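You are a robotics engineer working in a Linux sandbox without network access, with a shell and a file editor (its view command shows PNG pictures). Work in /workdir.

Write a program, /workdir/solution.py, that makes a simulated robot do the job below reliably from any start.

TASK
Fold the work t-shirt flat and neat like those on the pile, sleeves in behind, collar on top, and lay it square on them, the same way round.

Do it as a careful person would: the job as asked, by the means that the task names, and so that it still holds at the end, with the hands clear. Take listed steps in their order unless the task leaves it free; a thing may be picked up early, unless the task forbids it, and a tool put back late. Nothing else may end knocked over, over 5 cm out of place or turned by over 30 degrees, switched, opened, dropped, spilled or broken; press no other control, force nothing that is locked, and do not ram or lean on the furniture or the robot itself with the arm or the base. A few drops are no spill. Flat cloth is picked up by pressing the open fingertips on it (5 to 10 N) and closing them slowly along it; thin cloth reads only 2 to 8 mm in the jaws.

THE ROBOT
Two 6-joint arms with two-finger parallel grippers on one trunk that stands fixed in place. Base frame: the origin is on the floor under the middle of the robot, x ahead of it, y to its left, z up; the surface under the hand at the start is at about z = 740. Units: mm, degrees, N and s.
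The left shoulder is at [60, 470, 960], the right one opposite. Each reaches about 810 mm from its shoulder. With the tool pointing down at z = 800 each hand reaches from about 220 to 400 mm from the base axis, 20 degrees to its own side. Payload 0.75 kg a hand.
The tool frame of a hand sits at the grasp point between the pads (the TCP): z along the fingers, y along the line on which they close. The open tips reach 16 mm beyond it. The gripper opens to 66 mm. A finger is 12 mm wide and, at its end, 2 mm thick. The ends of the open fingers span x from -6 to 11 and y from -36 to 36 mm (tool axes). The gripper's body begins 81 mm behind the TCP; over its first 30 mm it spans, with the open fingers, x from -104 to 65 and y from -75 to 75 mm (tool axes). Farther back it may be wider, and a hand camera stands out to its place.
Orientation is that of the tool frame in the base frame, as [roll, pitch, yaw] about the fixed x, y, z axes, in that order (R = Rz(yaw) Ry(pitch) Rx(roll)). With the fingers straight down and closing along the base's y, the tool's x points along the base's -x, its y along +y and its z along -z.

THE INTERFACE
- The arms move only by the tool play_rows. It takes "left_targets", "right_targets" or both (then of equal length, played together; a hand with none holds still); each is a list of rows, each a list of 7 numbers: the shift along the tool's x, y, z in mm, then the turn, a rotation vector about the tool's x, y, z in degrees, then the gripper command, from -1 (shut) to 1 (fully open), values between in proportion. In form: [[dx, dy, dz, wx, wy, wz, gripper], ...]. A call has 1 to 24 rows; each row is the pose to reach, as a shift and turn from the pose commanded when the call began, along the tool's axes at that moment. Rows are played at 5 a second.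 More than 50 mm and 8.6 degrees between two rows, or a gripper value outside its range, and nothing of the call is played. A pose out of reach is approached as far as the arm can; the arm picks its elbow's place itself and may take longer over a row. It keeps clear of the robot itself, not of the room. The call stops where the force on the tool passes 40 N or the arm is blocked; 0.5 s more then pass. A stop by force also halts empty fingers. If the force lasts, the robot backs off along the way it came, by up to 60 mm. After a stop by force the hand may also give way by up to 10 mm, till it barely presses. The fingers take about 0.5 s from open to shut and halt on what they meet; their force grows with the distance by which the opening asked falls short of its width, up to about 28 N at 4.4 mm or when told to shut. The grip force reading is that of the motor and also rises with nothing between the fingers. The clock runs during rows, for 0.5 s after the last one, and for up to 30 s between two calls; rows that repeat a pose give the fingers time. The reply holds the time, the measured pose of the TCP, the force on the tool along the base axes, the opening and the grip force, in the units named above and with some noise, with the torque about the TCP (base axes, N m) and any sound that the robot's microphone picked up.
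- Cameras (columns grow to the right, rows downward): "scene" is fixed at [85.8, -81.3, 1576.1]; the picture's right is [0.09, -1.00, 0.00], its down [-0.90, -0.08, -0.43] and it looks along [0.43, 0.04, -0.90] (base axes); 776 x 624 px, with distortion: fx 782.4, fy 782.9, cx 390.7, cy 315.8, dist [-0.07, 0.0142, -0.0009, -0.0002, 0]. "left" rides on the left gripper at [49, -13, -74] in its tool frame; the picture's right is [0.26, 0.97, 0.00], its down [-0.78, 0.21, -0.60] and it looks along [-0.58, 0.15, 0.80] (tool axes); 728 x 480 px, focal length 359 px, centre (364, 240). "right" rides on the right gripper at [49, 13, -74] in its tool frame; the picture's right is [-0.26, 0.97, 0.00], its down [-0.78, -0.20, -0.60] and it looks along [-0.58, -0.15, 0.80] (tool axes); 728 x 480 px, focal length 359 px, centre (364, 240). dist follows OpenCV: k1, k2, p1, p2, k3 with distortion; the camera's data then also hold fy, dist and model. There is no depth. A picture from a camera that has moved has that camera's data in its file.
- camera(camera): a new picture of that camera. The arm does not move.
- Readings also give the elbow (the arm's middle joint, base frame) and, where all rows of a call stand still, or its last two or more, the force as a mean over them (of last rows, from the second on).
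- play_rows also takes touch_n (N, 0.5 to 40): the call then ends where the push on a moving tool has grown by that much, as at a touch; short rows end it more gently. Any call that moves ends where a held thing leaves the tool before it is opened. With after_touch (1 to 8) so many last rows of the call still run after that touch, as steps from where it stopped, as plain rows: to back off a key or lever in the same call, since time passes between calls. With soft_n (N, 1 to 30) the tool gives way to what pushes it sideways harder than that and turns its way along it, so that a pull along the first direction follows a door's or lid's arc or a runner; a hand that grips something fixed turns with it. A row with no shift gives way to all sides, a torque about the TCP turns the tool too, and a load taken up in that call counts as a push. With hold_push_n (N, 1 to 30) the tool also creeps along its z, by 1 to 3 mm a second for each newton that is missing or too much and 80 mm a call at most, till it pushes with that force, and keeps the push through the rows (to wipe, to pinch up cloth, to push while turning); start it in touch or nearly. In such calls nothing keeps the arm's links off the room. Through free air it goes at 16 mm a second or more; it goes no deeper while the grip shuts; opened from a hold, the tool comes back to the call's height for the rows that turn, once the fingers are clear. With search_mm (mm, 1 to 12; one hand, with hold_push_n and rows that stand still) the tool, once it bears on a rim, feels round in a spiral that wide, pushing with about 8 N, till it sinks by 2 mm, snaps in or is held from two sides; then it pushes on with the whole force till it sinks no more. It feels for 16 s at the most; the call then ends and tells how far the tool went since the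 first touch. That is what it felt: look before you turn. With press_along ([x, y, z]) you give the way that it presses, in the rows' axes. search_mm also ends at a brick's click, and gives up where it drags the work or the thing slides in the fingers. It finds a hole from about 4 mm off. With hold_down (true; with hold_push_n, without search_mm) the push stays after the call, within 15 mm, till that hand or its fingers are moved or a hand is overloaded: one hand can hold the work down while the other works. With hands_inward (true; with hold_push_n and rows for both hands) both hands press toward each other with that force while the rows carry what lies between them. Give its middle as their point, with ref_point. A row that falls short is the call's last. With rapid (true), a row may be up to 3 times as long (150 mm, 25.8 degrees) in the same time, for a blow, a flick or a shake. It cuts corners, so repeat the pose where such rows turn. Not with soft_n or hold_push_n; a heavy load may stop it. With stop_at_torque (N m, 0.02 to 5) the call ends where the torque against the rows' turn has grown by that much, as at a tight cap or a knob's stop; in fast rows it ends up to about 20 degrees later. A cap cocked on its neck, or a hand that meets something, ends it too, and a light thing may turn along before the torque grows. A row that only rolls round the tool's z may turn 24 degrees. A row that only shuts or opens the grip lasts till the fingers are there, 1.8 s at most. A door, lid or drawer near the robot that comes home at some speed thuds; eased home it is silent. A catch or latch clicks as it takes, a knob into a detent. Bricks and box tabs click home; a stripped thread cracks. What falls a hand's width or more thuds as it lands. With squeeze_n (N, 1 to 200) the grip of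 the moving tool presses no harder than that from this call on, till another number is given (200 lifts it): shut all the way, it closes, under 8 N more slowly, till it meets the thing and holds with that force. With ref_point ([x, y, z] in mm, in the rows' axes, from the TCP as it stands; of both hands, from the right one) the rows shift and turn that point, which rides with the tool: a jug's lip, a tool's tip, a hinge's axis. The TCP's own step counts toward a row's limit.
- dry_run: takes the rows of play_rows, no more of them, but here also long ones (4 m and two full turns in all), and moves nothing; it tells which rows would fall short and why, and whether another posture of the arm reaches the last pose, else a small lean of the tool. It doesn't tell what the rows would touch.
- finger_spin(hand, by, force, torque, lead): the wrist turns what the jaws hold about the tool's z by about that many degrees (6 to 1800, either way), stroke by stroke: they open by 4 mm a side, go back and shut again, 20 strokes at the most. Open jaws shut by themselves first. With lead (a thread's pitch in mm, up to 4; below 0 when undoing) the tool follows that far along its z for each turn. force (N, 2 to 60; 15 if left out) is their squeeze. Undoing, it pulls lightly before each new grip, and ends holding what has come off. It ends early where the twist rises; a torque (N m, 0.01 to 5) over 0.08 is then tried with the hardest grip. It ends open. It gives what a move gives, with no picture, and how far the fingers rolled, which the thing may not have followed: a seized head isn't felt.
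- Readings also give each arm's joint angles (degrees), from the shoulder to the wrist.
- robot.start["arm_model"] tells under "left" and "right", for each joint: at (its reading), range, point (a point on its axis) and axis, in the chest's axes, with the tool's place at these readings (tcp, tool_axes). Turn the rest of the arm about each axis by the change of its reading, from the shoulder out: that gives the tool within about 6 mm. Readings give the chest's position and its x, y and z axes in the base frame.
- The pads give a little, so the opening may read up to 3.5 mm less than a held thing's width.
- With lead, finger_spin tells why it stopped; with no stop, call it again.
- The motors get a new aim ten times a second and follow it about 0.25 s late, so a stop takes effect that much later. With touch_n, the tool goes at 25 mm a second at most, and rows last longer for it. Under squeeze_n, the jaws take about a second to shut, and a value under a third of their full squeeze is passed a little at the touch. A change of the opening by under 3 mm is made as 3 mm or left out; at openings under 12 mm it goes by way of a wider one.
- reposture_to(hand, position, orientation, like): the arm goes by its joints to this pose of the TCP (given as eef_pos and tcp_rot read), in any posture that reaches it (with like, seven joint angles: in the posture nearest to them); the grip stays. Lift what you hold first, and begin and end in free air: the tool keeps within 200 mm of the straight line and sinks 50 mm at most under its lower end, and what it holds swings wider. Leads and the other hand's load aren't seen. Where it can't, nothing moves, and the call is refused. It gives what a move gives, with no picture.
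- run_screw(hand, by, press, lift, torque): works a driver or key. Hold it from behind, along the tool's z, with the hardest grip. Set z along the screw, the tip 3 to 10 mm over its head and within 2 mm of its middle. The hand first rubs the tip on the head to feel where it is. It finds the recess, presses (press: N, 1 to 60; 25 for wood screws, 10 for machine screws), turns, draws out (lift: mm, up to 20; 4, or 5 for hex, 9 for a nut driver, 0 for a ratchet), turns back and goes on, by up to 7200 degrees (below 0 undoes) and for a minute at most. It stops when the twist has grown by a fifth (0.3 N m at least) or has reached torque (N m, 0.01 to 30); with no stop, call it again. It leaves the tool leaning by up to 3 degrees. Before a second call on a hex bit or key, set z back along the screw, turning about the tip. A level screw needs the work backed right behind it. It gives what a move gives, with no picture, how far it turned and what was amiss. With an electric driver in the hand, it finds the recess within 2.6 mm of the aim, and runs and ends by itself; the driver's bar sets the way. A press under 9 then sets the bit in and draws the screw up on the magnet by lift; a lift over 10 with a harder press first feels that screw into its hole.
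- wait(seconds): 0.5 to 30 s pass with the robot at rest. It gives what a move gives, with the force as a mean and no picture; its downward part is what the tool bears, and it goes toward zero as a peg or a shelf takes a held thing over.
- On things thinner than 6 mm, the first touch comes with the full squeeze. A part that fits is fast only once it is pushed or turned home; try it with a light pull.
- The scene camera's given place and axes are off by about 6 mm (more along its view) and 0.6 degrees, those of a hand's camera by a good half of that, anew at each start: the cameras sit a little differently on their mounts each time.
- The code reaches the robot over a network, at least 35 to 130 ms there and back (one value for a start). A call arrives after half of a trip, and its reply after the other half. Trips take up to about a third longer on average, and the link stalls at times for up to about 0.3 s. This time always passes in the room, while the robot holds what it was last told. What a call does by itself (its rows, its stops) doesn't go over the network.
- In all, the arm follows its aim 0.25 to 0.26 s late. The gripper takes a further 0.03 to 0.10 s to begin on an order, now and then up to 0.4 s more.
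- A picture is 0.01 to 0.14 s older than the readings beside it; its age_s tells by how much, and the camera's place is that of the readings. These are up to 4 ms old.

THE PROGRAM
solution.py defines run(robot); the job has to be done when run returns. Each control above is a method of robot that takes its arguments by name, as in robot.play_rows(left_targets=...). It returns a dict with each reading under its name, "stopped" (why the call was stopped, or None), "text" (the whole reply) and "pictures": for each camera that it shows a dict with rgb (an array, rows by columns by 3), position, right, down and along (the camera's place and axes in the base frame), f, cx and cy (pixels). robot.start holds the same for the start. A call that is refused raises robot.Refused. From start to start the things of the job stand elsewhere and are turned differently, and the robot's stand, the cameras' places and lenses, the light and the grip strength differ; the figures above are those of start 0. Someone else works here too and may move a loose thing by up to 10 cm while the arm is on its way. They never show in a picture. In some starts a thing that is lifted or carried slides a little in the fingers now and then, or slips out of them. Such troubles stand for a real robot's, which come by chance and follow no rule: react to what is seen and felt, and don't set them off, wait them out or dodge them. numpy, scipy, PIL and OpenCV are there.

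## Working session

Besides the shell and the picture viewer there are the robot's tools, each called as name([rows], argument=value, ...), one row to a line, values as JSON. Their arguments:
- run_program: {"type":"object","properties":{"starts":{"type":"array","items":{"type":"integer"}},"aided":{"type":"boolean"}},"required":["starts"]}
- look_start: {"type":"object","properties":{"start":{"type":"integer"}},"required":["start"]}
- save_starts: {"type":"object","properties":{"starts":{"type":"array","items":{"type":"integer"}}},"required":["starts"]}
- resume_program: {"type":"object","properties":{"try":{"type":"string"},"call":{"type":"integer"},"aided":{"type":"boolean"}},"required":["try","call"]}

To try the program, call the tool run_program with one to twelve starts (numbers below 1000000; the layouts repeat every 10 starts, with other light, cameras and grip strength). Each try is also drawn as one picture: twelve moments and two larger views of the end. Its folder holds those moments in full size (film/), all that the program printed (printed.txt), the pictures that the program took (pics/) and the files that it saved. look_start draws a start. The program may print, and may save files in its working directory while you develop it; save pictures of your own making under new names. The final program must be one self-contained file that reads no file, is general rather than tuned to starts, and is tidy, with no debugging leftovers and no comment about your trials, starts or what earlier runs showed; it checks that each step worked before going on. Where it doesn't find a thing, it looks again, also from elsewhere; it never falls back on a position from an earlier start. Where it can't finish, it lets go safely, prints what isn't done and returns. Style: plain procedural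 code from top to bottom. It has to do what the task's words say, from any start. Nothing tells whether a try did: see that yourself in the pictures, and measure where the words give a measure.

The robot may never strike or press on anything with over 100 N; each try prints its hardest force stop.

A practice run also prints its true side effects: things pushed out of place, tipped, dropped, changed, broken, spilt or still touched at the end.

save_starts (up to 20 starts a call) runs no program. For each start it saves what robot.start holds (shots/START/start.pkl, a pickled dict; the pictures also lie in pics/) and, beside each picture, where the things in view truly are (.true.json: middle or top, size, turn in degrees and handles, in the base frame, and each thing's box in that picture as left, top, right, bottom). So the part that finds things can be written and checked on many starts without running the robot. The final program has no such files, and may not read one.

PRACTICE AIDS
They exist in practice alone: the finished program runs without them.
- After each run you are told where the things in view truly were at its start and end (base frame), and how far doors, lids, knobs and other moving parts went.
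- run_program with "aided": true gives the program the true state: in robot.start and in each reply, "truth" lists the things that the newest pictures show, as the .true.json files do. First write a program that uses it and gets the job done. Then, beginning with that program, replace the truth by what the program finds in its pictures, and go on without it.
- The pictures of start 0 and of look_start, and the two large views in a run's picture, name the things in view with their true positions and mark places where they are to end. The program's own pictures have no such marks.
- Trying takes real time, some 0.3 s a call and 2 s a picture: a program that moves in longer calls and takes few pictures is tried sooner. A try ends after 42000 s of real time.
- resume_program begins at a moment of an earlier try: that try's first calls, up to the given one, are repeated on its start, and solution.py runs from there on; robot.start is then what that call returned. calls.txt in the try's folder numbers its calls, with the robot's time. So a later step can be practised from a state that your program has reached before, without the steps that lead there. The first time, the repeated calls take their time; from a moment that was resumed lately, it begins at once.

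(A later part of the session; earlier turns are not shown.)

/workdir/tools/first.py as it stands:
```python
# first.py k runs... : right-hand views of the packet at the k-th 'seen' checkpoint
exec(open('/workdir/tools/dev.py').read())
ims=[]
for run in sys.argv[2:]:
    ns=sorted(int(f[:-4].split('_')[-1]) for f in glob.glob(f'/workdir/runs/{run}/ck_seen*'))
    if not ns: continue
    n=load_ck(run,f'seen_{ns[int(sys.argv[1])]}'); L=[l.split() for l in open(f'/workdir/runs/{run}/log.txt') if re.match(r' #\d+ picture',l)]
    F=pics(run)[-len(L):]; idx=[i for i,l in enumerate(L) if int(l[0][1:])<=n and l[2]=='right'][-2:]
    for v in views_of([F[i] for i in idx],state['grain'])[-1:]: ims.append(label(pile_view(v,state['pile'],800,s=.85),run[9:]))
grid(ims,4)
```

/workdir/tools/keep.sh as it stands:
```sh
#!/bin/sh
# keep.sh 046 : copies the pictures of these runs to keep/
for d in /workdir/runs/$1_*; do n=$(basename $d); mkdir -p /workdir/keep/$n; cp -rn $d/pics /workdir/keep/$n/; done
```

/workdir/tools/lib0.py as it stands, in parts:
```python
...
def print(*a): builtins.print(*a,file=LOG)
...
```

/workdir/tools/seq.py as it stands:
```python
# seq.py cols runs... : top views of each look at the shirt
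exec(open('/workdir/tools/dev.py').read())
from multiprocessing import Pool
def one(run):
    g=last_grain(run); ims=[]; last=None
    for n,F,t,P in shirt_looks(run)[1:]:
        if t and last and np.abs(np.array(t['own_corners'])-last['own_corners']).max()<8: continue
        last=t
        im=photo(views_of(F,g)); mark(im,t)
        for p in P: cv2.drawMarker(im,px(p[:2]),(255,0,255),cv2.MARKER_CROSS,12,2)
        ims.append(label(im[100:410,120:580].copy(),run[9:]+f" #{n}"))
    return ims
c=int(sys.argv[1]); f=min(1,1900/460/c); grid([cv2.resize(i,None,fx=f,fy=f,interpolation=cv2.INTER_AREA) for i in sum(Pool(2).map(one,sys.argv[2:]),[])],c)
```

```bash
cd /workdir; tools/keep.sh 057; grep -E "REPORT|VERDICT|^half|^widths|TROUBLE|^rope|^waist" runs/057*/log.txt | cut -c10-190 | sed 's/log.txt://'; grep -E "^PAT" runs/057*/log.txt | awk '{printf "%s ", $4; if (NR%8==0) print ""}'; python3 tools/first.py -1 $(ls runs | grep 057_)
```

```text
start100/rope True 650.06 3.9 3.0
start100/rope False 640.95 5.1 2.7
start100/waist [675.3   0.    0.8] [352.5 346.9] flaw 1.96 clear 94.06
start100/waist [675.3   0.    0.8] [ 358.7 -102.4] flaw 1.48 clear 79.31
start100/widths 3.9 3.0
start100/half [ 226.   215.  -178.5] length 373.19 skew 0.68
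start100/half [ 226.   215.  -178.5] length 373.16 skew 0.68
start100/widths 6.0 6.6 {'left': (array([576.7,  78.1, 754.6]), np.float64(-9.191887896830345), array([23.7, -3.8])), 'right': (array([332.7,  73.9, 754.6]), np.float64(-3.1
start100/VERDICT [12, 18, 12, 7, 4, 6, 11, 21]
start100/REPORT corners [[142, 149], [-182, 132], [-169, -152], [158, -137]] neck [175.2  -4.3] own [[121, 67], [91, -28], [15, 36], [27, -43]] top 811.0
start100/REPORT corners [[277, -73], [29, 73], [-138, -203], [102, -352]] neck [176.7  16.2] own [[86, 11], [147, -67], [52, -93], [125, -127]] top 813.0
start101/rope True 602.69 3.4 4.8
start101/rope False 616.92 3.6 4.5
start101/waist [674.6   0.   -2.7] [373.5 367.9] flaw 19.77 clear 75.51
start101/waist [674.6   0.   -2.7] [352.  -90.9] flaw 7.88 clear 72.04
start101/widths 3.1 3.4
start101/half [ 259.   208.  -179.2] length 345.77 skew 1.91
start101/TROUBLE ('the cross fold is not where it belongs', 'spread', 'spread', 'afresh')
start101/rope False 516.19 5.9 4.2
start101/waist [759.4   0.    2.7] [426.2 312.6] flaw 7.05 clear 42.6
start101/waist [759.4   0.    2.7] [ 447.3 -133.6] flaw 5.05 clear 51.11
start101/widths 3.9 3.6
start101/TROUBLE ('the collar does not lie on top', 'smooth', 'spread', 'other end')
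start101/widths 5.0 3.9
start101/TROUBLE ('the collar does not lie on top', 'smooth', 'spread', 'other end')
start101/REPORT corners [[216, 206], [294, 768], [-15, 755], [-86, 292]] neck [  1.2 518.9] own [[-86, 292], [-17, 747], [204, 758], [103, 242]] top 768.0
start102/rope True 650.83 4.3 3.5
start102/rope False 644.48 3.5 3.5
start102/waist [675.5   0.   -3.4] [379.9 389.3] flaw 2.49 clear 93.99
start102/waist [675.5   0.   -3.4] [353.3 -62. ] flaw 1.97 clear 61.18
start102/widths 3.0 3.5
start102/half [ 232.   230.  -181.5] length 375.45 skew -1.35
start102/half [ 232.   230.  -181.5] length 375.53 skew -1.39
start102/widths 6.5 6.2 {'left': (array([583.6,  87.5, 754.9]), np.float64(-13.121949308142511), array([20.5, -4.8])), 'right': (array([338. ,  86.1, 754.3]), np.float64(4.8
start102/VERDICT [6, 9, 19, 13, 13, 11, 9, 12]
start102/REPORT corners [[142, 148], [-188, 133], [-179, -143], [150, -139]] neck [163.5  -6.3] own [[101, 58], [112, -42], [10, 50], [26, -30]] top 815.0
start102/REPORT corners [[160, -16], [94, 264], [-226, 180], [-161, -85]] neck [146.9 116.8] own [[73, 168], [102, 73], [-15, 143], [17, 66]] top 816.0
start103/rope True 647.41 4.2 4.2
start103/rope False 639.61 5.4 3.8
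start103/rope False 614.46 2.9 3.8
start103/waist [701.5   0.   -4.4] [407.7 329. ] flaw 1.85 clear 102.51
start103/waist [701.5   0.   -4.4] [ 373.6 -117.6] flaw 12.66 clear 52.85
start103/widths 3.2 3.8
start103/half [ 231.   206.  -176.1] length 371.1 skew 4.58
start103/half [ 231.   206.  -176.1] length 371.1 skew 4.61
start103/widths 6.4 6.7 {'left': (array([575.1,  59.8, 754.3]), np.float64(-10.748060536701772), array([26.5, -5. ])), 'right': (array([332.6,  62.7, 754.9]), np.float64(-10
start103/VERDICT [10, 22, 9, 7, 9, 9, 6, 4]
start103/REPORT corners [[128, 146], [-184, 125], [-175, -128], [163, -134]] neck [178.1  -1.4] own [[129, 95], [92, 8], [50, 49], [8, -32]] top 814.0
start103/REPORT corners [[78, 140], [-201, -3], [-88, -234], [223, -103]] neck [183.5  25.6] own [[99, 93], [99, 0], [44, 20], [40, -72]] top 815.0
start94/rope True 614.47 4.5 3.5
start94/rope False 662.29 2.9 3.5
start94/waist [690.5   0.   -0.7] [376.9 353.4] flaw 2.1 clear 79.38
start94/waist [690.5   0.   -0.7] [371.3 -91.2] flaw 1.32 clear inf
start94/widths 3.8 4.0
start94/half [ 248.   194.  -178.5] length 360.64 skew 1.1
start94/half [ 248.   194.  -178.5] length 360.68 skew 1.11
start94/widths 6.7 6.2 {'left': (array([583.1,  54.8, 753.4]), np.float64(-9.605088879107178), array([32.5, -5.5])), 'right': (array([342. ,  52.6, 754.9]), np.float64(-9.60
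start94/VERDICT [6, 19, 9, 4, 0, 10, 4, 19]
start94/REPORT corners [[146, 136], [-180, 129], [-148, -152], [170, -134]] neck [174.6   3.5] own [[117, 52], [116, -13], [27, 63], [-4, -29]] top 817.0
start94/REPORT corners [[183, 111], [-22, 289], [-252, 58], [-34, -123]] neck [ 91.  213.2] own [[14, 209], [59, 160], [-58, 153], [-16, 64]] top 818.0
start95/rope True 615.73 4.2 2.8
start95/rope False 665.29 3.9 2.8
start95/waist [682.    0.    3.1] [342.4 384.1] flaw 3.25 clear 46.54
start95/waist [682.    0.    3.1] [366.8 -60.5] flaw 3.53 clear 75.1
start95/widths 3.4 3.6
start95/half [ 245.   230.  -180.8] length 363.1 skew -1.76
start95/half [ 245.   230.  -180.8] length 363.15 skew -1.75
start95/widths 7.0 6.7 {'left': (array([587. ,  94.2, 754.9]), np.float64(-12.003058937600336), array([20.5, -4.4])), 'right': (array([341.4,  88. , 754.3]), np.float64(5.99
start95/VERDICT [9, 16, 11, 12, 0, 7, 5, 16]
start95/REPORT corners [[147, 150], [-181, 134], [-153, -155], [166, -136]] neck [174.2  -1.8] own [[121, 61], [124, -14], [19, 58], [45, -35]] top 814.0
start95/REPORT corners [[54, 77], [-182, -148], [30, -351], [258, -125]] neck [175.6 -19.4] own [[93, -6], [146, -62], [18, -75], [101, -129]] top 814.0
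start96/rope True 548.34 3.4 3.4
start96/rope False 625.43 5.8 3.1
start96/waist [694.3   0.   -2.8] [395.1 397.8] flaw 5.29 clear 86.82
start96/waist [694.3   0.   -2.8] [372.8 -64.5] flaw 6.55 clear 60.74
start96/widths 3.1 3.1
start96/half [ 270.   213.  -178.5] length 348.86 skew 1.27
start96/half [ 270.   212.  -178.5] length 348.9 skew 1.3
start96/widths 6.5 8.2 {'left': (array([593.5,  71.6, 753.9]), np.float64(-9.793910955292425), array([29.6, -5.1])), 'right': (array([350.9,  69.4, 754.6]), np.float64(-0.79
start96/VERDICT [12, 2, 18, 11, 5, 0, 5, 7]
start96/REPORT corners [[161, 122], [-159, 144], [-176, -138], [137, -143]] neck [152.5 -16.3] own [[153, 69], [125, -10], [22, 62], [-8, -27]] top 818.0
start96/REPORT corners [[144, 45], [-187, 11], [-158, -256], [154, -221]] neck [154.  -94.2] own [[143, -9], [126, -90], [14, -32], [-3, -125]] top 819.0
start97/rope True 622.94 3.3 2.4
start97/rope False 661.37 2.4 2.4
start97/rope False 592.7 3.6 2.4
start97/waist [728.8   0.    0.7] [405.8 386.7] flaw 2.56 clear 73.34
start97/waist [728.8   0.    0.7] [411.7 -67.8] flaw 3.51 clear 80.22
start97/widths 3.3 3.6
start97/half [ 234.   215.  -178.5] length 378.43 skew 1.11
start97/half [ 234.   216.  -178.5] length 378.58 skew 1.11
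start97/widths 5.7 6.0 {'left': (array([588.3,  76.5, 754.3]), np.float64(-9.645131118061897), array([26.6, -4.5])), 'right': (array([345. ,  73.8, 754.6]), np.float64(-0.64
start97/VERDICT [13, 22, 10, 8, 8, 15, 15, 20]
start97/REPORT corners [[152, 132], [-177, 119], [-152, -132], [163, -143]] neck [176.4 -14.6] own [[116, 35], [112, -44], [29, 27], [25, -62]] top 816.0
start97/REPORT corners [[254, -83], [57, 109], [-173, -123], [16, -291]] neck [177.1  20.8] own [[97, 15], [150, -45], [40, -50], [98, -117]] top 816.0
start98/rope True 658.81 3.5 4.6
start98/rope False 644.94 3.8 4.3
start98/waist [667.    0.   -2.4] [362.9 342.8] flaw 1.59 clear 68.39
start98/waist [667.    0.   -2.4] [ 344.6 -101. ] flaw 5.04 clear 39.02
start98/widths 4.3 3.8
start98/half [ 255.   192.  -179.2] length 358.99 skew 0.28
start98/half [ 255.   192.  -179.2] length 359.2 skew 0.29
start98/widths 7.3 6.8 {'left': (array([588.9,  53.9, 753.4]), np.float64(-12.492770411434414), array([32.2, -7.1])), 'right': (array([347.8,  50.8, 754.9]), np.float64(-9.4
start98/VERDICT [13, 15, 8, 9, 0, 0, 12, 19]
start98/REPORT corners [[146, 144], [-174, 127], [-127, -168], [157, -148]] neck [175.3  -1.2] own [[132, 71], [113, -26], [21, 43], [20, -32]] top 822.0
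start98/REPORT corners [[272, -36], [10, 96], [-129, -192], [150, -294]] neck [151.4  51. ] own [[68, 49], [144, -15], [37, -61], [104, -99]] top 823.0
start99/rope True 649.98 3.4 4.3
start99/rope False 670.75 3.5 2.8
start99/waist [728.1   0.   -0.4] [412.5 365.8] flaw 3.92 clear 96.77
start99/waist [728.1   0.   -0.4] [409.6 -87. ] flaw 2.0 clear 93.31
start99/widths 6.9 2.9
start99/half [ 239.   209.  -182.3] length 386.11 skew -2.09
start99/half [ 239.   209.  -182.3] length 386.21 skew -2.08
start99/widths 6.7 6.9 {'left': (array([598.2,  66.6, 753.4]), np.float64(-13.21414042799195), array([32.1, -7.5])), 'right': (array([356.9,  65.7, 754.9]), np.float64(-1.21
start99/VERDICT [4, 30, 7, 11, 3, 21, 2, 16]
start99/REPORT corners [[145, 132], [-193, 124], [-149, -157], [181, -122]] neck [145.8 -16.3] own [[95, 63], [98, -14], [20, 69], [50, -39]] top 819.0
start99/REPORT corners [[85, 79], [-201, -99], [-20, -319], [246, -118]] neck [162.1 -46.7] own [[77, -4], [120, -70], [10, -38], [91, -116]] top 819.0
821.0 815.0 815.0 815.0 815.0 814.0 812.0 811.0 
823.0 817.0 816.0 816.0 815.0 815.0 815.0 815.0 
826.0 816.0 815.0 815.0 815.0 815.0 814.0 814.0 
829.0 823.0 819.0 819.0 819.0 819.0 817.0 817.0 
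821.0 821.0 821.0 821.0 821.0 817.0 814.0 814.0 
824.0 820.0 816.0 818.0 818.0 818.0 818.0 818.0 
818.0 818.0 818.0 818.0 818.0 818.0 815.0 816.0 
823.0 823.0 823.0 823.0 823.0 824.0 823.0 822.0 
821.0 821.0 821.0 821.0 821.0 820.0 818.0 819.0 
```

View /workdir/pics/m.png

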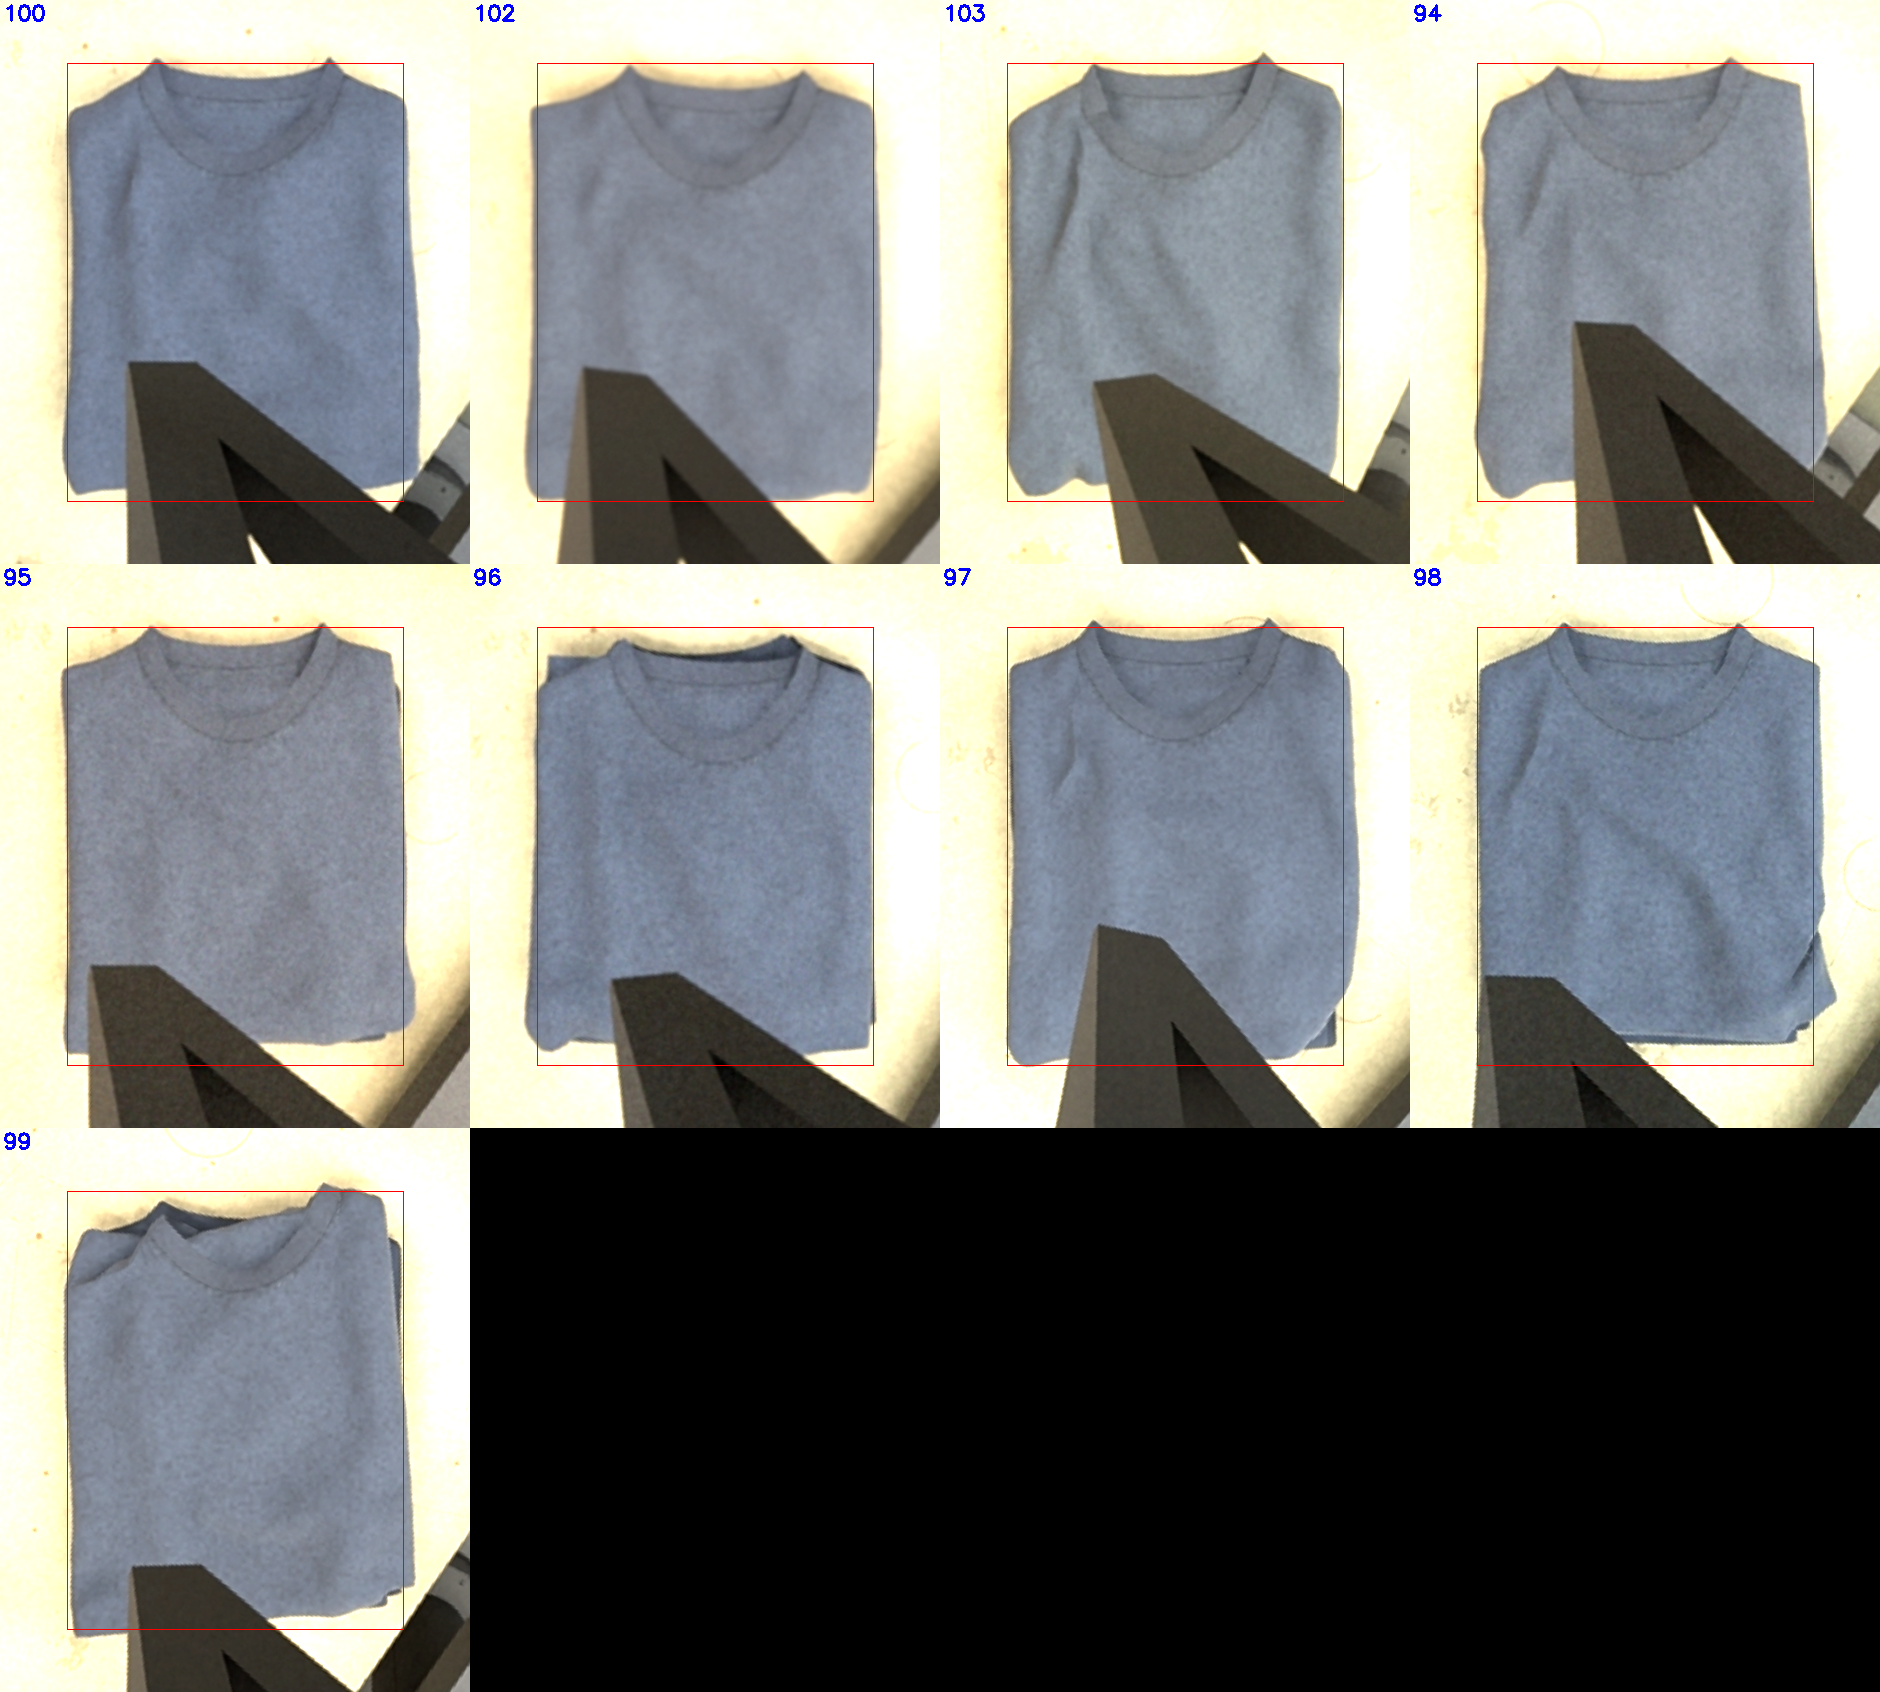

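```bash
cd /workdir; grep -E "^pile|^push|TRUE pile|shirt edge" runs/057_start96/log.txt | cut -c1-150 | head -90; python3 tools/seq.py 4 057_start96 057_start98 057_start99 057_start101
```

```text
pile [ 406.  -434.    -8.8] 0.77
pile [ 406.  -434.    -8.8] 0.77
pile [ 406.  -434.    -8.8] 0.76
  TRUE pile [ 407. -444.  -11.] [ 403. -433.   -8.]
  TRUE pile [ 407. -444.  -11.] [ 403. -433.   -8.]
pile [ 406.  -434.    -8.8] 0.76
shirt edge -66.0
  TRUE pile [ 407. -444.  -11.] [ 403. -433.   -8.]
push [ -89.3 -143.    90.   125. ] lag [5.  2.1 1.2]
pile expected [ 467.7 -328.6  -51.8] slack 0
pile [ 475.2 -334.1  -53.5] 0.64
  TRUE pile [ 460. -336.  -53.] [ 474. -334.  -53.]
push [186. -20. 180.  35.] lag [4.3 0.8 1.5]
pile expected [ 455.  -305.5  -56.2] slack 0
pile [ 455.  -299.5  -59.1] 0.61
pile [ 455.  -298.   -59.7] 0.61
  TRUE pile [ 442. -309.  -57.] [ 455. -300.  -58.]
  TRUE pile [ 442. -309.  -57.] [ 455. -300.  -58.]
  TRUE pile [ 442. -309.  -57.] [ 455. -300.  -58.]
push [-186.   -68.6    0.    50. ] lag [1.9 4.  4.1]
pile expected [ 484.9 -337.9  -46.5] slack 0
pile [ 492.4 -339.4  -48.5] 0.84
  TRUE pile [ 481. -346.  -48.] [ 493. -340.  -47.]
push [186.  -0. 180.  50.] lag [3.3 6.2 1.8]
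pile expected [ 459.3 -301.9  -48.5] slack 0
pile [ 460.8 -303.4  -52.5] 0.8
  TRUE pile [ 451. -315.  -51.] [ 461. -304.  -51.]
push [-186.   -42.9    0.    20. ] lag [3.3 4.6 4.3]
pile expected [ 473.5 -319.   -49.2] slack -1.96
pile [ 472.  -315.   -50.9] 0.81
  TRUE pile [ 460. -325.  -49.] [ 472. -315.  -50.]
push [186.   42.9 180.   35. ] lag [ 1.1  7.  -0.1]
pile expected [ 448.5 -289.   -45.1] slack 0.83
pile [ 448.5 -286.5  -48.7] 0.77
  TRUE pile [ 439. -297.  -47.] [ 448. -285.  -47.]
push [-186.  -20.    0.   35.] lag [4.2 4.8 5.4]
pile expected [ 472.3 -312.2  -46. ] slack 0.63
pile [ 468.3 -306.2  -47.6] 0.78
  TRUE pile [ 458. -314.  -46.] [ 469. -306.  -46.]
push [186.  20. 180.  35.] lag [ 1.6  5.7 -2.9]
pile expected [ 444.1 -280.9  -44.9] slack 1.1
pile [ 450.1 -282.4  -48.5] 0.75
  TRUE pile [ 440. -293.  -47.] [ 450. -283.  -47.]
push [-186.  -20.    0.   35.] lag [3.3 3.5 4.3]
pile expected [ 473.9 -308.   -45.8] slack 4.42
pile [ 469.9 -302.   -47.4] 0.77
  TRUE pile [ 460. -310.  -45.] [ 471. -302.  -46.]
push [-186.   -42.9    0.    20. ] lag [3.3 4.  3.9]
pile expected [ 483.8 -316.4  -44.1] slack 8.22
pile [ 487.8 -317.9  -45.3] 0.79
  TRUE pile [ 476. -323.  -44.] [ 488. -317.  -44.]
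push [186.  -0. 180.  35.] lag [-1.3  6.4 -4.2]
pile expected [ 463.2 -293.   -45.3] slack 4.19
pile [ 465.7 -293.   -49.8] 0.74
  TRUE pile [ 456. -304.  -47.] [ 466. -293.  -49.]
push [186.   42.9 180.   50. ] lag [2.6 6.4 1.7]
pile expected [ 430.8 -257.3  -41.5] slack 4.79
pile [ 429.3 -254.3  -46.3] 0.66
  TRUE pile [ 423. -267.  -44.] [ 430. -254.  -46.]
push [-186.    0.    0.   35.] lag [2.7 2.9 3.5]
pile expected [ 453.5 -279.6  -46.3] slack 6.69
pile [ 447.5 -279.6  -47.5] 0.67
  TRUE pile [ 436. -288.  -44.] [ 449. -280.  -46.]
push [-186.  -20.    0.   50.] lag [2.6 3.3 2.5]
pile expected [ 482.5 -315.2  -43.6] slack 8.74
pile [ 485.5 -314.2  -44.4] 0.73
  TRUE pile [ 471. -318.  -42.] [ 486. -313.  -43.]
push [186.  -0. 180.  35.] lag [-1.7  6.2 -2.8]
pile expected [ 460.5 -289.8  -44.4] slack 4.69
pile [ 463.5 -288.3  -48.8] 0.65
  TRUE pile [ 452. -301.  -44.] [ 464. -289.  -47.]
push [186.   42.9 180.   20. ] lag [3.2 5.6 2.7]
pile expected [ 449.9 -273.6  -45.5] slack 4.96
pile [ 443.9 -268.1  -48.5] 0.63
  TRUE pile [ 435. -282.  -44.] [ 444. -268.  -47.]
push [-186.  -20.    0.   35.] lag [3.2 3.8 3.6]
pile expected [ 467.7 -293.7  -45.8] slack 8.12
pile [ 466.7 -296.7  -47.9] 0.66
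  TRUE pile [ 456. -309.  -43.] [ 467. -298.  -46.]
push [186.   42.9 180.   20. ] lag [-1.6  4.7 -3.4]
pile expected [ 452.9 -282.3  -44.6] slack 1.88
pile [ 452.9 -280.8  -47.1] 0.64
  TRUE pile [ 445. -296.  -42.] [ 453. -282.  -45.]
push [-186.  -20.    0.   20.] lag [4.  3.3 3.8]
pile expected [ 466.7 -295.3  -45.6] slack 7.7
pile [ 464.2 -296.8  -47.7] 0.66
  TRUE pile [ 454. -307.  -42.] [ 464. -296.  -46.]
push [186.   42.9 180.   35. ] lag [ 1.7  5.3 -0.6]
pile expected [ 439.3 -272.1  -41.9] slack 2.21
pile [ 435.3 -263.6  -45.5] 0.63
```

View /workdir/pics/m.png

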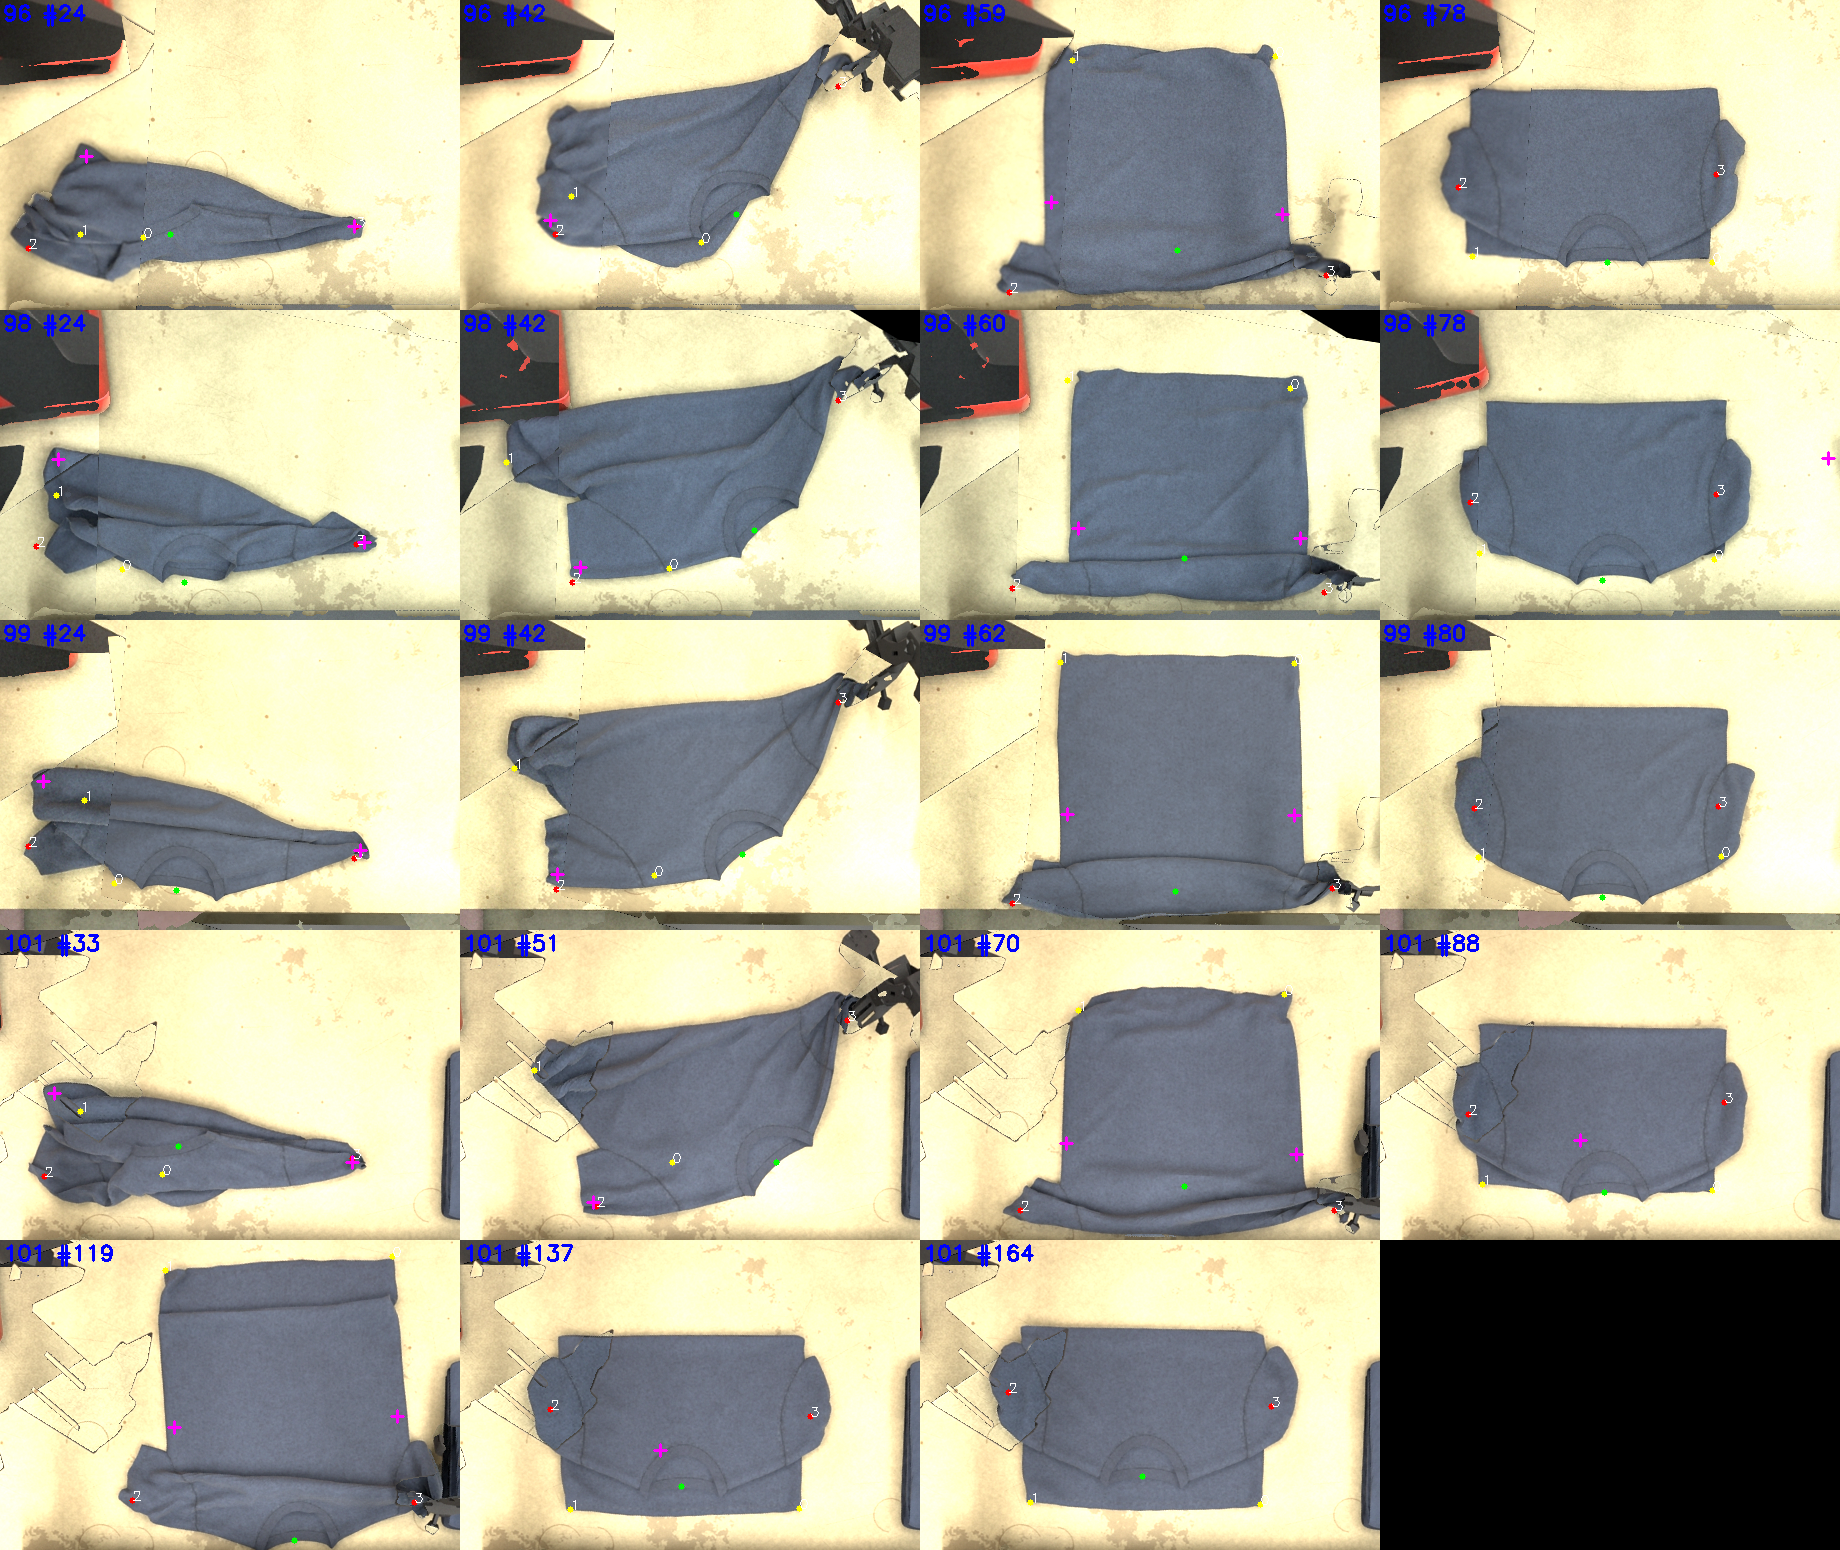

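```bash
cd /workdir && cat > tools/home.py <<'E'
import sys,re,glob,numpy as np
for f in sorted(glob.glob(f'/workdir/runs/{sys.argv[1]}*/log.txt')):
    t=open(f).read(); P=[np.array(re.findall(r'-?\d+\.?\d*',l),float).reshape(2,3) for l in t.split('\n') if 'TRUE pile' in l]
    a,_,b=t.partition('VERDICT'); n=[len(re.findall(r'^push',x,re.M)) for x in (a,b)]
    if P: d=P[-1]-P[0]; print(f.split('/')[-2],n,'bottom',round(np.hypot(*d[0,:2])),d[0,2],'top',round(np.hypot(*d[1,:2])),d[1,2], 'between',round(np.hypot(*(P[-1][0]-P[-1][1])[:2])),(P[-1][0]-P[-1][1])[2])
    else: print(f,n)
E
python3 tools/home.py 05[67]; grep -A3 -E "^pinch left" runs/057_start99/log.txt | tail -22 | cut -c1-130;  sed -n '/^widths 6.7/,/^PAT/p' runs/057_start99/log.txt | cut -c1-130; sed -n '/^widths 7.3/,/^PAT/p' runs/057_start98/log.txt | cut -c1-130
```

```text
056_start84 [3, 0] bottom 33 4.0 top 34 4.0 between 4 -2.0
056_start85 [3, 4] bottom 102 -16.0 top 101 -16.0 between 10 -3.0
056_start86 [0, 0] bottom 0 0.0 top 0 0.0 between 12 -3.0
056_start87 [4, 2] bottom 72 -32.0 top 75 -39.0 between 9 5.0
056_start88 [3, 1] bottom 106 -60.0 top 112 -66.0 between 7 3.0
056_start89 [0, 0] bottom 0 0.0 top 0 0.0 between 9 -3.0
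056_start90 [4, 3] bottom 33 18.0 top 24 18.0 between 3 -2.0
056_start91 [4, 4] bottom 35 5.0 top 34 2.0 between 9 0.0
056_start92 [4, 2] bottom 89 -22.0 top 86 -24.0 between 9 0.0
056_start93 [2, 2] bottom 79 -23.0 top 79 -23.0 between 6 -3.0
057_start100 [4, 2] bottom 173 -43.0 top 159 -46.0 between 7 1.0
057_start101 [3, 0] bottom 27 2.0 top 29 -2.0 between 8 1.0
057_start102 [5, 2] bottom 87 -19.0 top 89 -23.0 between 7 2.0
057_start103 [4, 2] bottom 57 -24.0 top 52 -25.0 between 2 -2.0
057_start94 [7, 2] bottom 106 -44.0 top 108 -48.0 between 5 2.0
057_start95 [3, 2] bottom 129 -50.0 top 136 -53.0 between 12 0.0
057_start96 [2, 22] bottom 109 -19.0 top 102 -21.0 between 1 -1.0
057_start97 [2, 1] bottom 100 -31.0 top 103 -33.0 between 11 0.0
057_start98 [3, 1] bottom 107 -63.0 top 114 -68.0 between 9 2.0
057_start99 [3, 2] bottom 91 -32.0 top 89 -36.0 between 8 1.0
 #18 t22.6 l [401 140 793 -17  -1  -1] err [ 0  3 -8] F [ 2 -2 -3] w 3.6 23.4
 #19 t28.1 l [ 338  602 1462  -30   69   13] err [-4 10 -8] F [-1 -2 -7] w 3.5 23.0
--
pinch left miss [ 0.8 -1.7  3.5]
 #36 t56.6 r [331 -48 744  54   5  -1] err [-8 12 11] F [-5 -2  8] w 4.6 3.2
 #36 t56.6 l [462 588 756 -45  -1  -1] err [ 3 -8  3] F [-3 -2 12] w 6.6 4.1
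 #37 t57.9 r [331 -48 789  54   5  -1] err [-2  0 -8] F [ 3  5 -3] w 4.3 2.5
--
pinch left miss [ 2.5 -0.2  1.6]
 #54 t88.5 l [274 480 753 -45  -1  -1] err [ 8 -4  4] F [-1  2 15] w 6.2 2.8
 #55 t89.9 l [274 480 798 -45  -1  -1] err [-2 -5 -2] F [ 1  1 -3] w 3.5 22.7
rope False 670.75 3.5 2.8
--
pinch left miss [ 1.  -1.1  2.3]
pinch right miss [1.4 0.5 2.1]
 #74 t126.3 l [400 380 752 -91  -1  -1] err [ 5 -6  6] F [-2  1 10] w 6.9 12.5
 #74 t126.3 r [405 -74 748  93   5  -2] err [3 3 9] F [-2 -4  7] w 2.9 18.1
--
pinch left miss [ 0.7 -3.1  9.6]
pinch right miss [ 5.3  2.9 13.3]
 #136 t239.6 l [584  83 750 -13  31  -8] err [ 3 -6 13] F [-5  3  8] w 6.9 14.7
 #136 t239.6 r [338  89 759   2  26   0] err [11  1  9] F [-2 -7 10] w 6.9 14.3
widths 6.7 6.9 {'left': (array([598.2,  66.6, 753.4]), np.float64(-13.21414042799195), array([32.1, -7.5])), 'right': (array([356.
 #138 t241.7 l [584  83 828 -13  31  -8] err [ -4   1 -19] F [ 1 -3 -3] w 6.7 14.7
 #138 t241.7 r [338  89 837   2  26   0] err [  7  -9 -25] F [ 1  0 -3] w 6.6 13.5
 #139 t247.1 l [ 500   74 1280   80   51  -31] err [-3 -4 -3] F [-3  2 -6] w 6.4 14.2
 #139 t247.1 r [ 500 -174 1280   80   47   14] err [-2 12 -8] F [-5 -1 -6] w 6.4 12.6
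 #140 t249.4 l [ 461  -74 1268  115   46  -62] err [ 3  1 -5] F [ 2 -1 -2] w 6.4 13.5
 #140 t249.4 r [ 581 -300 1274  115   47   15] err [-5 21 -2] F [-4  4  0] w 6.3 12.4
CHECKPOINT hang 140
 #141 t252.5 l [ 263 -215 1058   98   15  -51] err [ 7  1 -3] F [-3 10 -4] w 5.5 23.2
 #141 t252.5 r [ 381 -442 1064  115    0    0] err [ 4  4 -3] F [4 3 1] w 6.2 12.3
 #142 t256.1 l [452 -74 808 115  13 -18] err [-4 -8  6] F [-6  5  2] w 5.5 23.1
 #142 t256.1 r [ 593 -278  809  115    0    0] err [-2  2 -1] F [-12  -3   3] w 6.7 13.5
 #143 t258.0 l [452 -74 928 115  16 -23] err [  0   3 -19] F [ 0  0 -2] w 65.9 0.0
 #143 t258.0 r [ 593 -278  929  115    0    0] err [  0   1 -15] F [-3 -2 -3] w 65.8 0.1
 #144 t260.5 l [ 380  260 1320  135   33  -22] err [ 0  0 -3] F [-2  0 -4] w 65.9 0.1
 #145 picture scene
  TRUE shirt [[557, -336, 784], [494, -383, 782], [520, -271, 780], [446, -357, 789]] [519, -423, 781] 0.29 824.0 corners [[642, -
 #146 picture left
 #147 t267.5 r [ 289 -233  819  -55    0    0] err [ 8 -2  2] F [1 0 2] w 53.8 0.5
 #148 t269.5 r [ 289 -233  884  -55    0    0] err [ 3 -6 -8] F [ 1 -2 -2] w 53.9 0.1
 #149 picture scene
  TRUE shirt [[557, -336, 784], [494, -383, 782], [520, -271, 780], [446, -357, 789]] [519, -423, 781] 0.29 821.0 corners [[642, -
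PAT -150 -95 821.0
widths 7.3 6.8 {'left': (array([588.9,  53.9, 753.4]), np.float64(-12.492770411434414), array([32.2, -7.1])), 'right': (array([347
 #133 t225.8 l [586  81 822 -11  31  -6] err [ -1   1 -15] F [ 8 -8 -3] w 7.3 13.0
 #133 t225.8 r [344  60 827  -7  21  -6] err [  0  -3 -18] F [ 1  0 -3] w 6.5 9.2
 #134 t230.8 l [ 500   74 1280   80   51  -31] err [-1  1 -2] F [-4  4 -5] w 7.0 12.6
 #134 t230.8 r [ 500 -174 1280   80   47   14] err [ 3  2 -9] F [3 3 1] w 6.2 8.8
 #135 t233.3 l [ 461  -97 1266  116   48  -68] err [ 2 -1 -8] F [-4  5 -5] w 6.5 11.9
 #135 t233.3 r [ 590 -334 1274  116   47   12] err [-3 11 -4] F [-10   0  -8] w 6.2 8.6
CHECKPOINT hang 135
 #136 t236.3 l [ 266 -241 1056   97   17  -59] err [ 7  3 -7] F [-4 12 -4] w 6.5 11.4
 #136 t236.3 r [ 393 -481 1064  116    0    0] err [ 1  6 -3] F [4 1 1] w 6.2 8.1
 #137 t239.8 l [452 -96 807 116  16 -23] err [-3 -2  2] F [-1  2  1] w 6.5 11.4
 #137 t239.8 r [ 602 -312  809  116    0    0] err [-2 -1  1] F [-10  -3   3] w 6.8 9.8
 #138 t241.6 l [452 -96 927 116  19 -27] err [ -2   0 -23] F [-1  0 -4] w 65.9 0.0
 #138 t241.6 r [ 602 -312  929  116    0    0] err [ -3   1 -18] F [ 0 -1 -3] w 65.9 0.1
 #139 t244.0 l [ 380  260 1320  135   33  -22] err [ 2  2 -8] F [-2  0 -5] w 65.9 0.1
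 #140 picture scene
  TRUE shirt [[579, -377, 781], [487, -416, 781], [494, -300, 780], [431, -342, 790]] [544, -452, 781] 0.3 831.0 corners [[648, -3
 #141 picture left
 #142 t250.8 r [ 290 -258  819  -54    0    0] err [2 3 3] F [ 0 -1  1] w 52.9 0.1
 #143 t252.2 r [ 290 -258  884  -54    0    0] err [-3 -1 -4] F [ 0 -1 -2] w 52.9 0.1
 #144 picture scene
  TRUE shirt [[579, -377, 781], [487, -416, 781], [494, -300, 780], [431, -342, 789]] [544, -453, 781] 0.3 823.0 corners [[648, -3
PAT -150 -95 823.0
```

```bash
cd /workdir && cat > tools/home.py <<'E'
import sys,re,glob,numpy as np
for f in sorted(glob.glob(f'/workdir/runs/{sys.argv[1]}*/log.txt')):
    t=open(f).read(); P=[np.array(re.findall(r'-?\d+\.?\d*',l),float) for l in t.split('\n') if l.startswith('pile [')]
    a,_,b=t.partition('VERDICT'); n=[len(re.findall(r'^push',x,re.M)) for x in (a,b)]
    T=[np.array(re.findall(r'-?\d+\.?\d*',l),float).reshape(2,3) for l in t.split('\n') if 'TRUE pile' in l]
    print(f.split('/')[-2],n,np.round(P[-1]-P[0])[:3],round(np.hypot(*(P[-1]-P[0])[:2])),P[-1][3], 'slab shift',T and (T[-1][0]-T[-1][1])-(T[0][0]-T[0][1]))
E
python3 tools/home.py 05[67]; ls runs/057_start99/film; grep -c . runs/057_start99/calls.txt
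```

```text
056_start84 [3, 0] [-3. -8. -1.] 9 0.66 slab shift [-2.  1.  0.]
056_start85 [3, 4] [16.  9. -5.] 18 0.84 slab shift [3. 0. 0.]
056_start86 [0, 0] [0. 0. 0.] 0 0.8 slab shift [0. 0. 0.]
056_start87 [4, 2] [-2.  1. -3.] 2 0.83 slab shift [-9.  1.  7.]
056_start88 [3, 1] [-11. -17.  -5.] 20 0.8 slab shift [-11.  -3.   6.]
056_start89 [0, 0] [ 2. -2. -0.] 2 0.56 slab shift [0. 0. 0.]
056_start90 [4, 3] [15.  2. 10.] 15 0.83 slab shift [-5.  8.  0.]
056_start91 [4, 4] [ 2. -7.  2.] 7 0.76 slab shift [4. 0. 3.]
056_start92 [4, 2] [  6. -25.  -4.] 26 0.82 slab shift [-2. -3.  2.]
056_start93 [2, 2] [14.  8.  5.] 16 0.89 slab shift [-7.  2.  0.]
057_start100 [4, 2] [ 6. 14. 10.] 16 0.88 slab shift [ 2. 14.  3.]
057_start101 [3, 0] [-4.  3. -2.] 5 0.86 slab shift [2. 2. 4.]
057_start102 [5, 2] [ -4.   3. -10.] 5 0.71 slab shift [1. 2. 4.]
057_start103 [4, 2] [ 7.  1. -0.] 7 0.83 slab shift [-4.  6.  1.]
057_start94 [7, 2] [-7. -8. -3.] 11 0.74 slab shift [-4.  4.  4.]
057_start95 [3, 2] [  2.  -7. -10.] 7 0.81 slab shift [-16.   1.   3.]
057_start96 [2, 22] [  7.  -4. -14.] 8 0.83 slab shift [-5. 12.  2.]
057_start97 [2, 1] [ 22. -15.   9.] 27 0.67 slab shift [-13.   4.   2.]
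057_start98 [3, 1] [-13.  -3.  -5.] 13 0.83 slab shift [-12.  -4.   5.]
057_start99 [3, 2] [-15. -17.  -5.] 22 0.76 slab shift [-10.   6.   4.]
00_0s.png
01_19s.png
02_53s.png
03_78s.png
04_116s.png
05_140s.png
06_207s.png
07_247s.png
08_282s.png
09_297s.png
10_347s.png
11_348s.png
189
```

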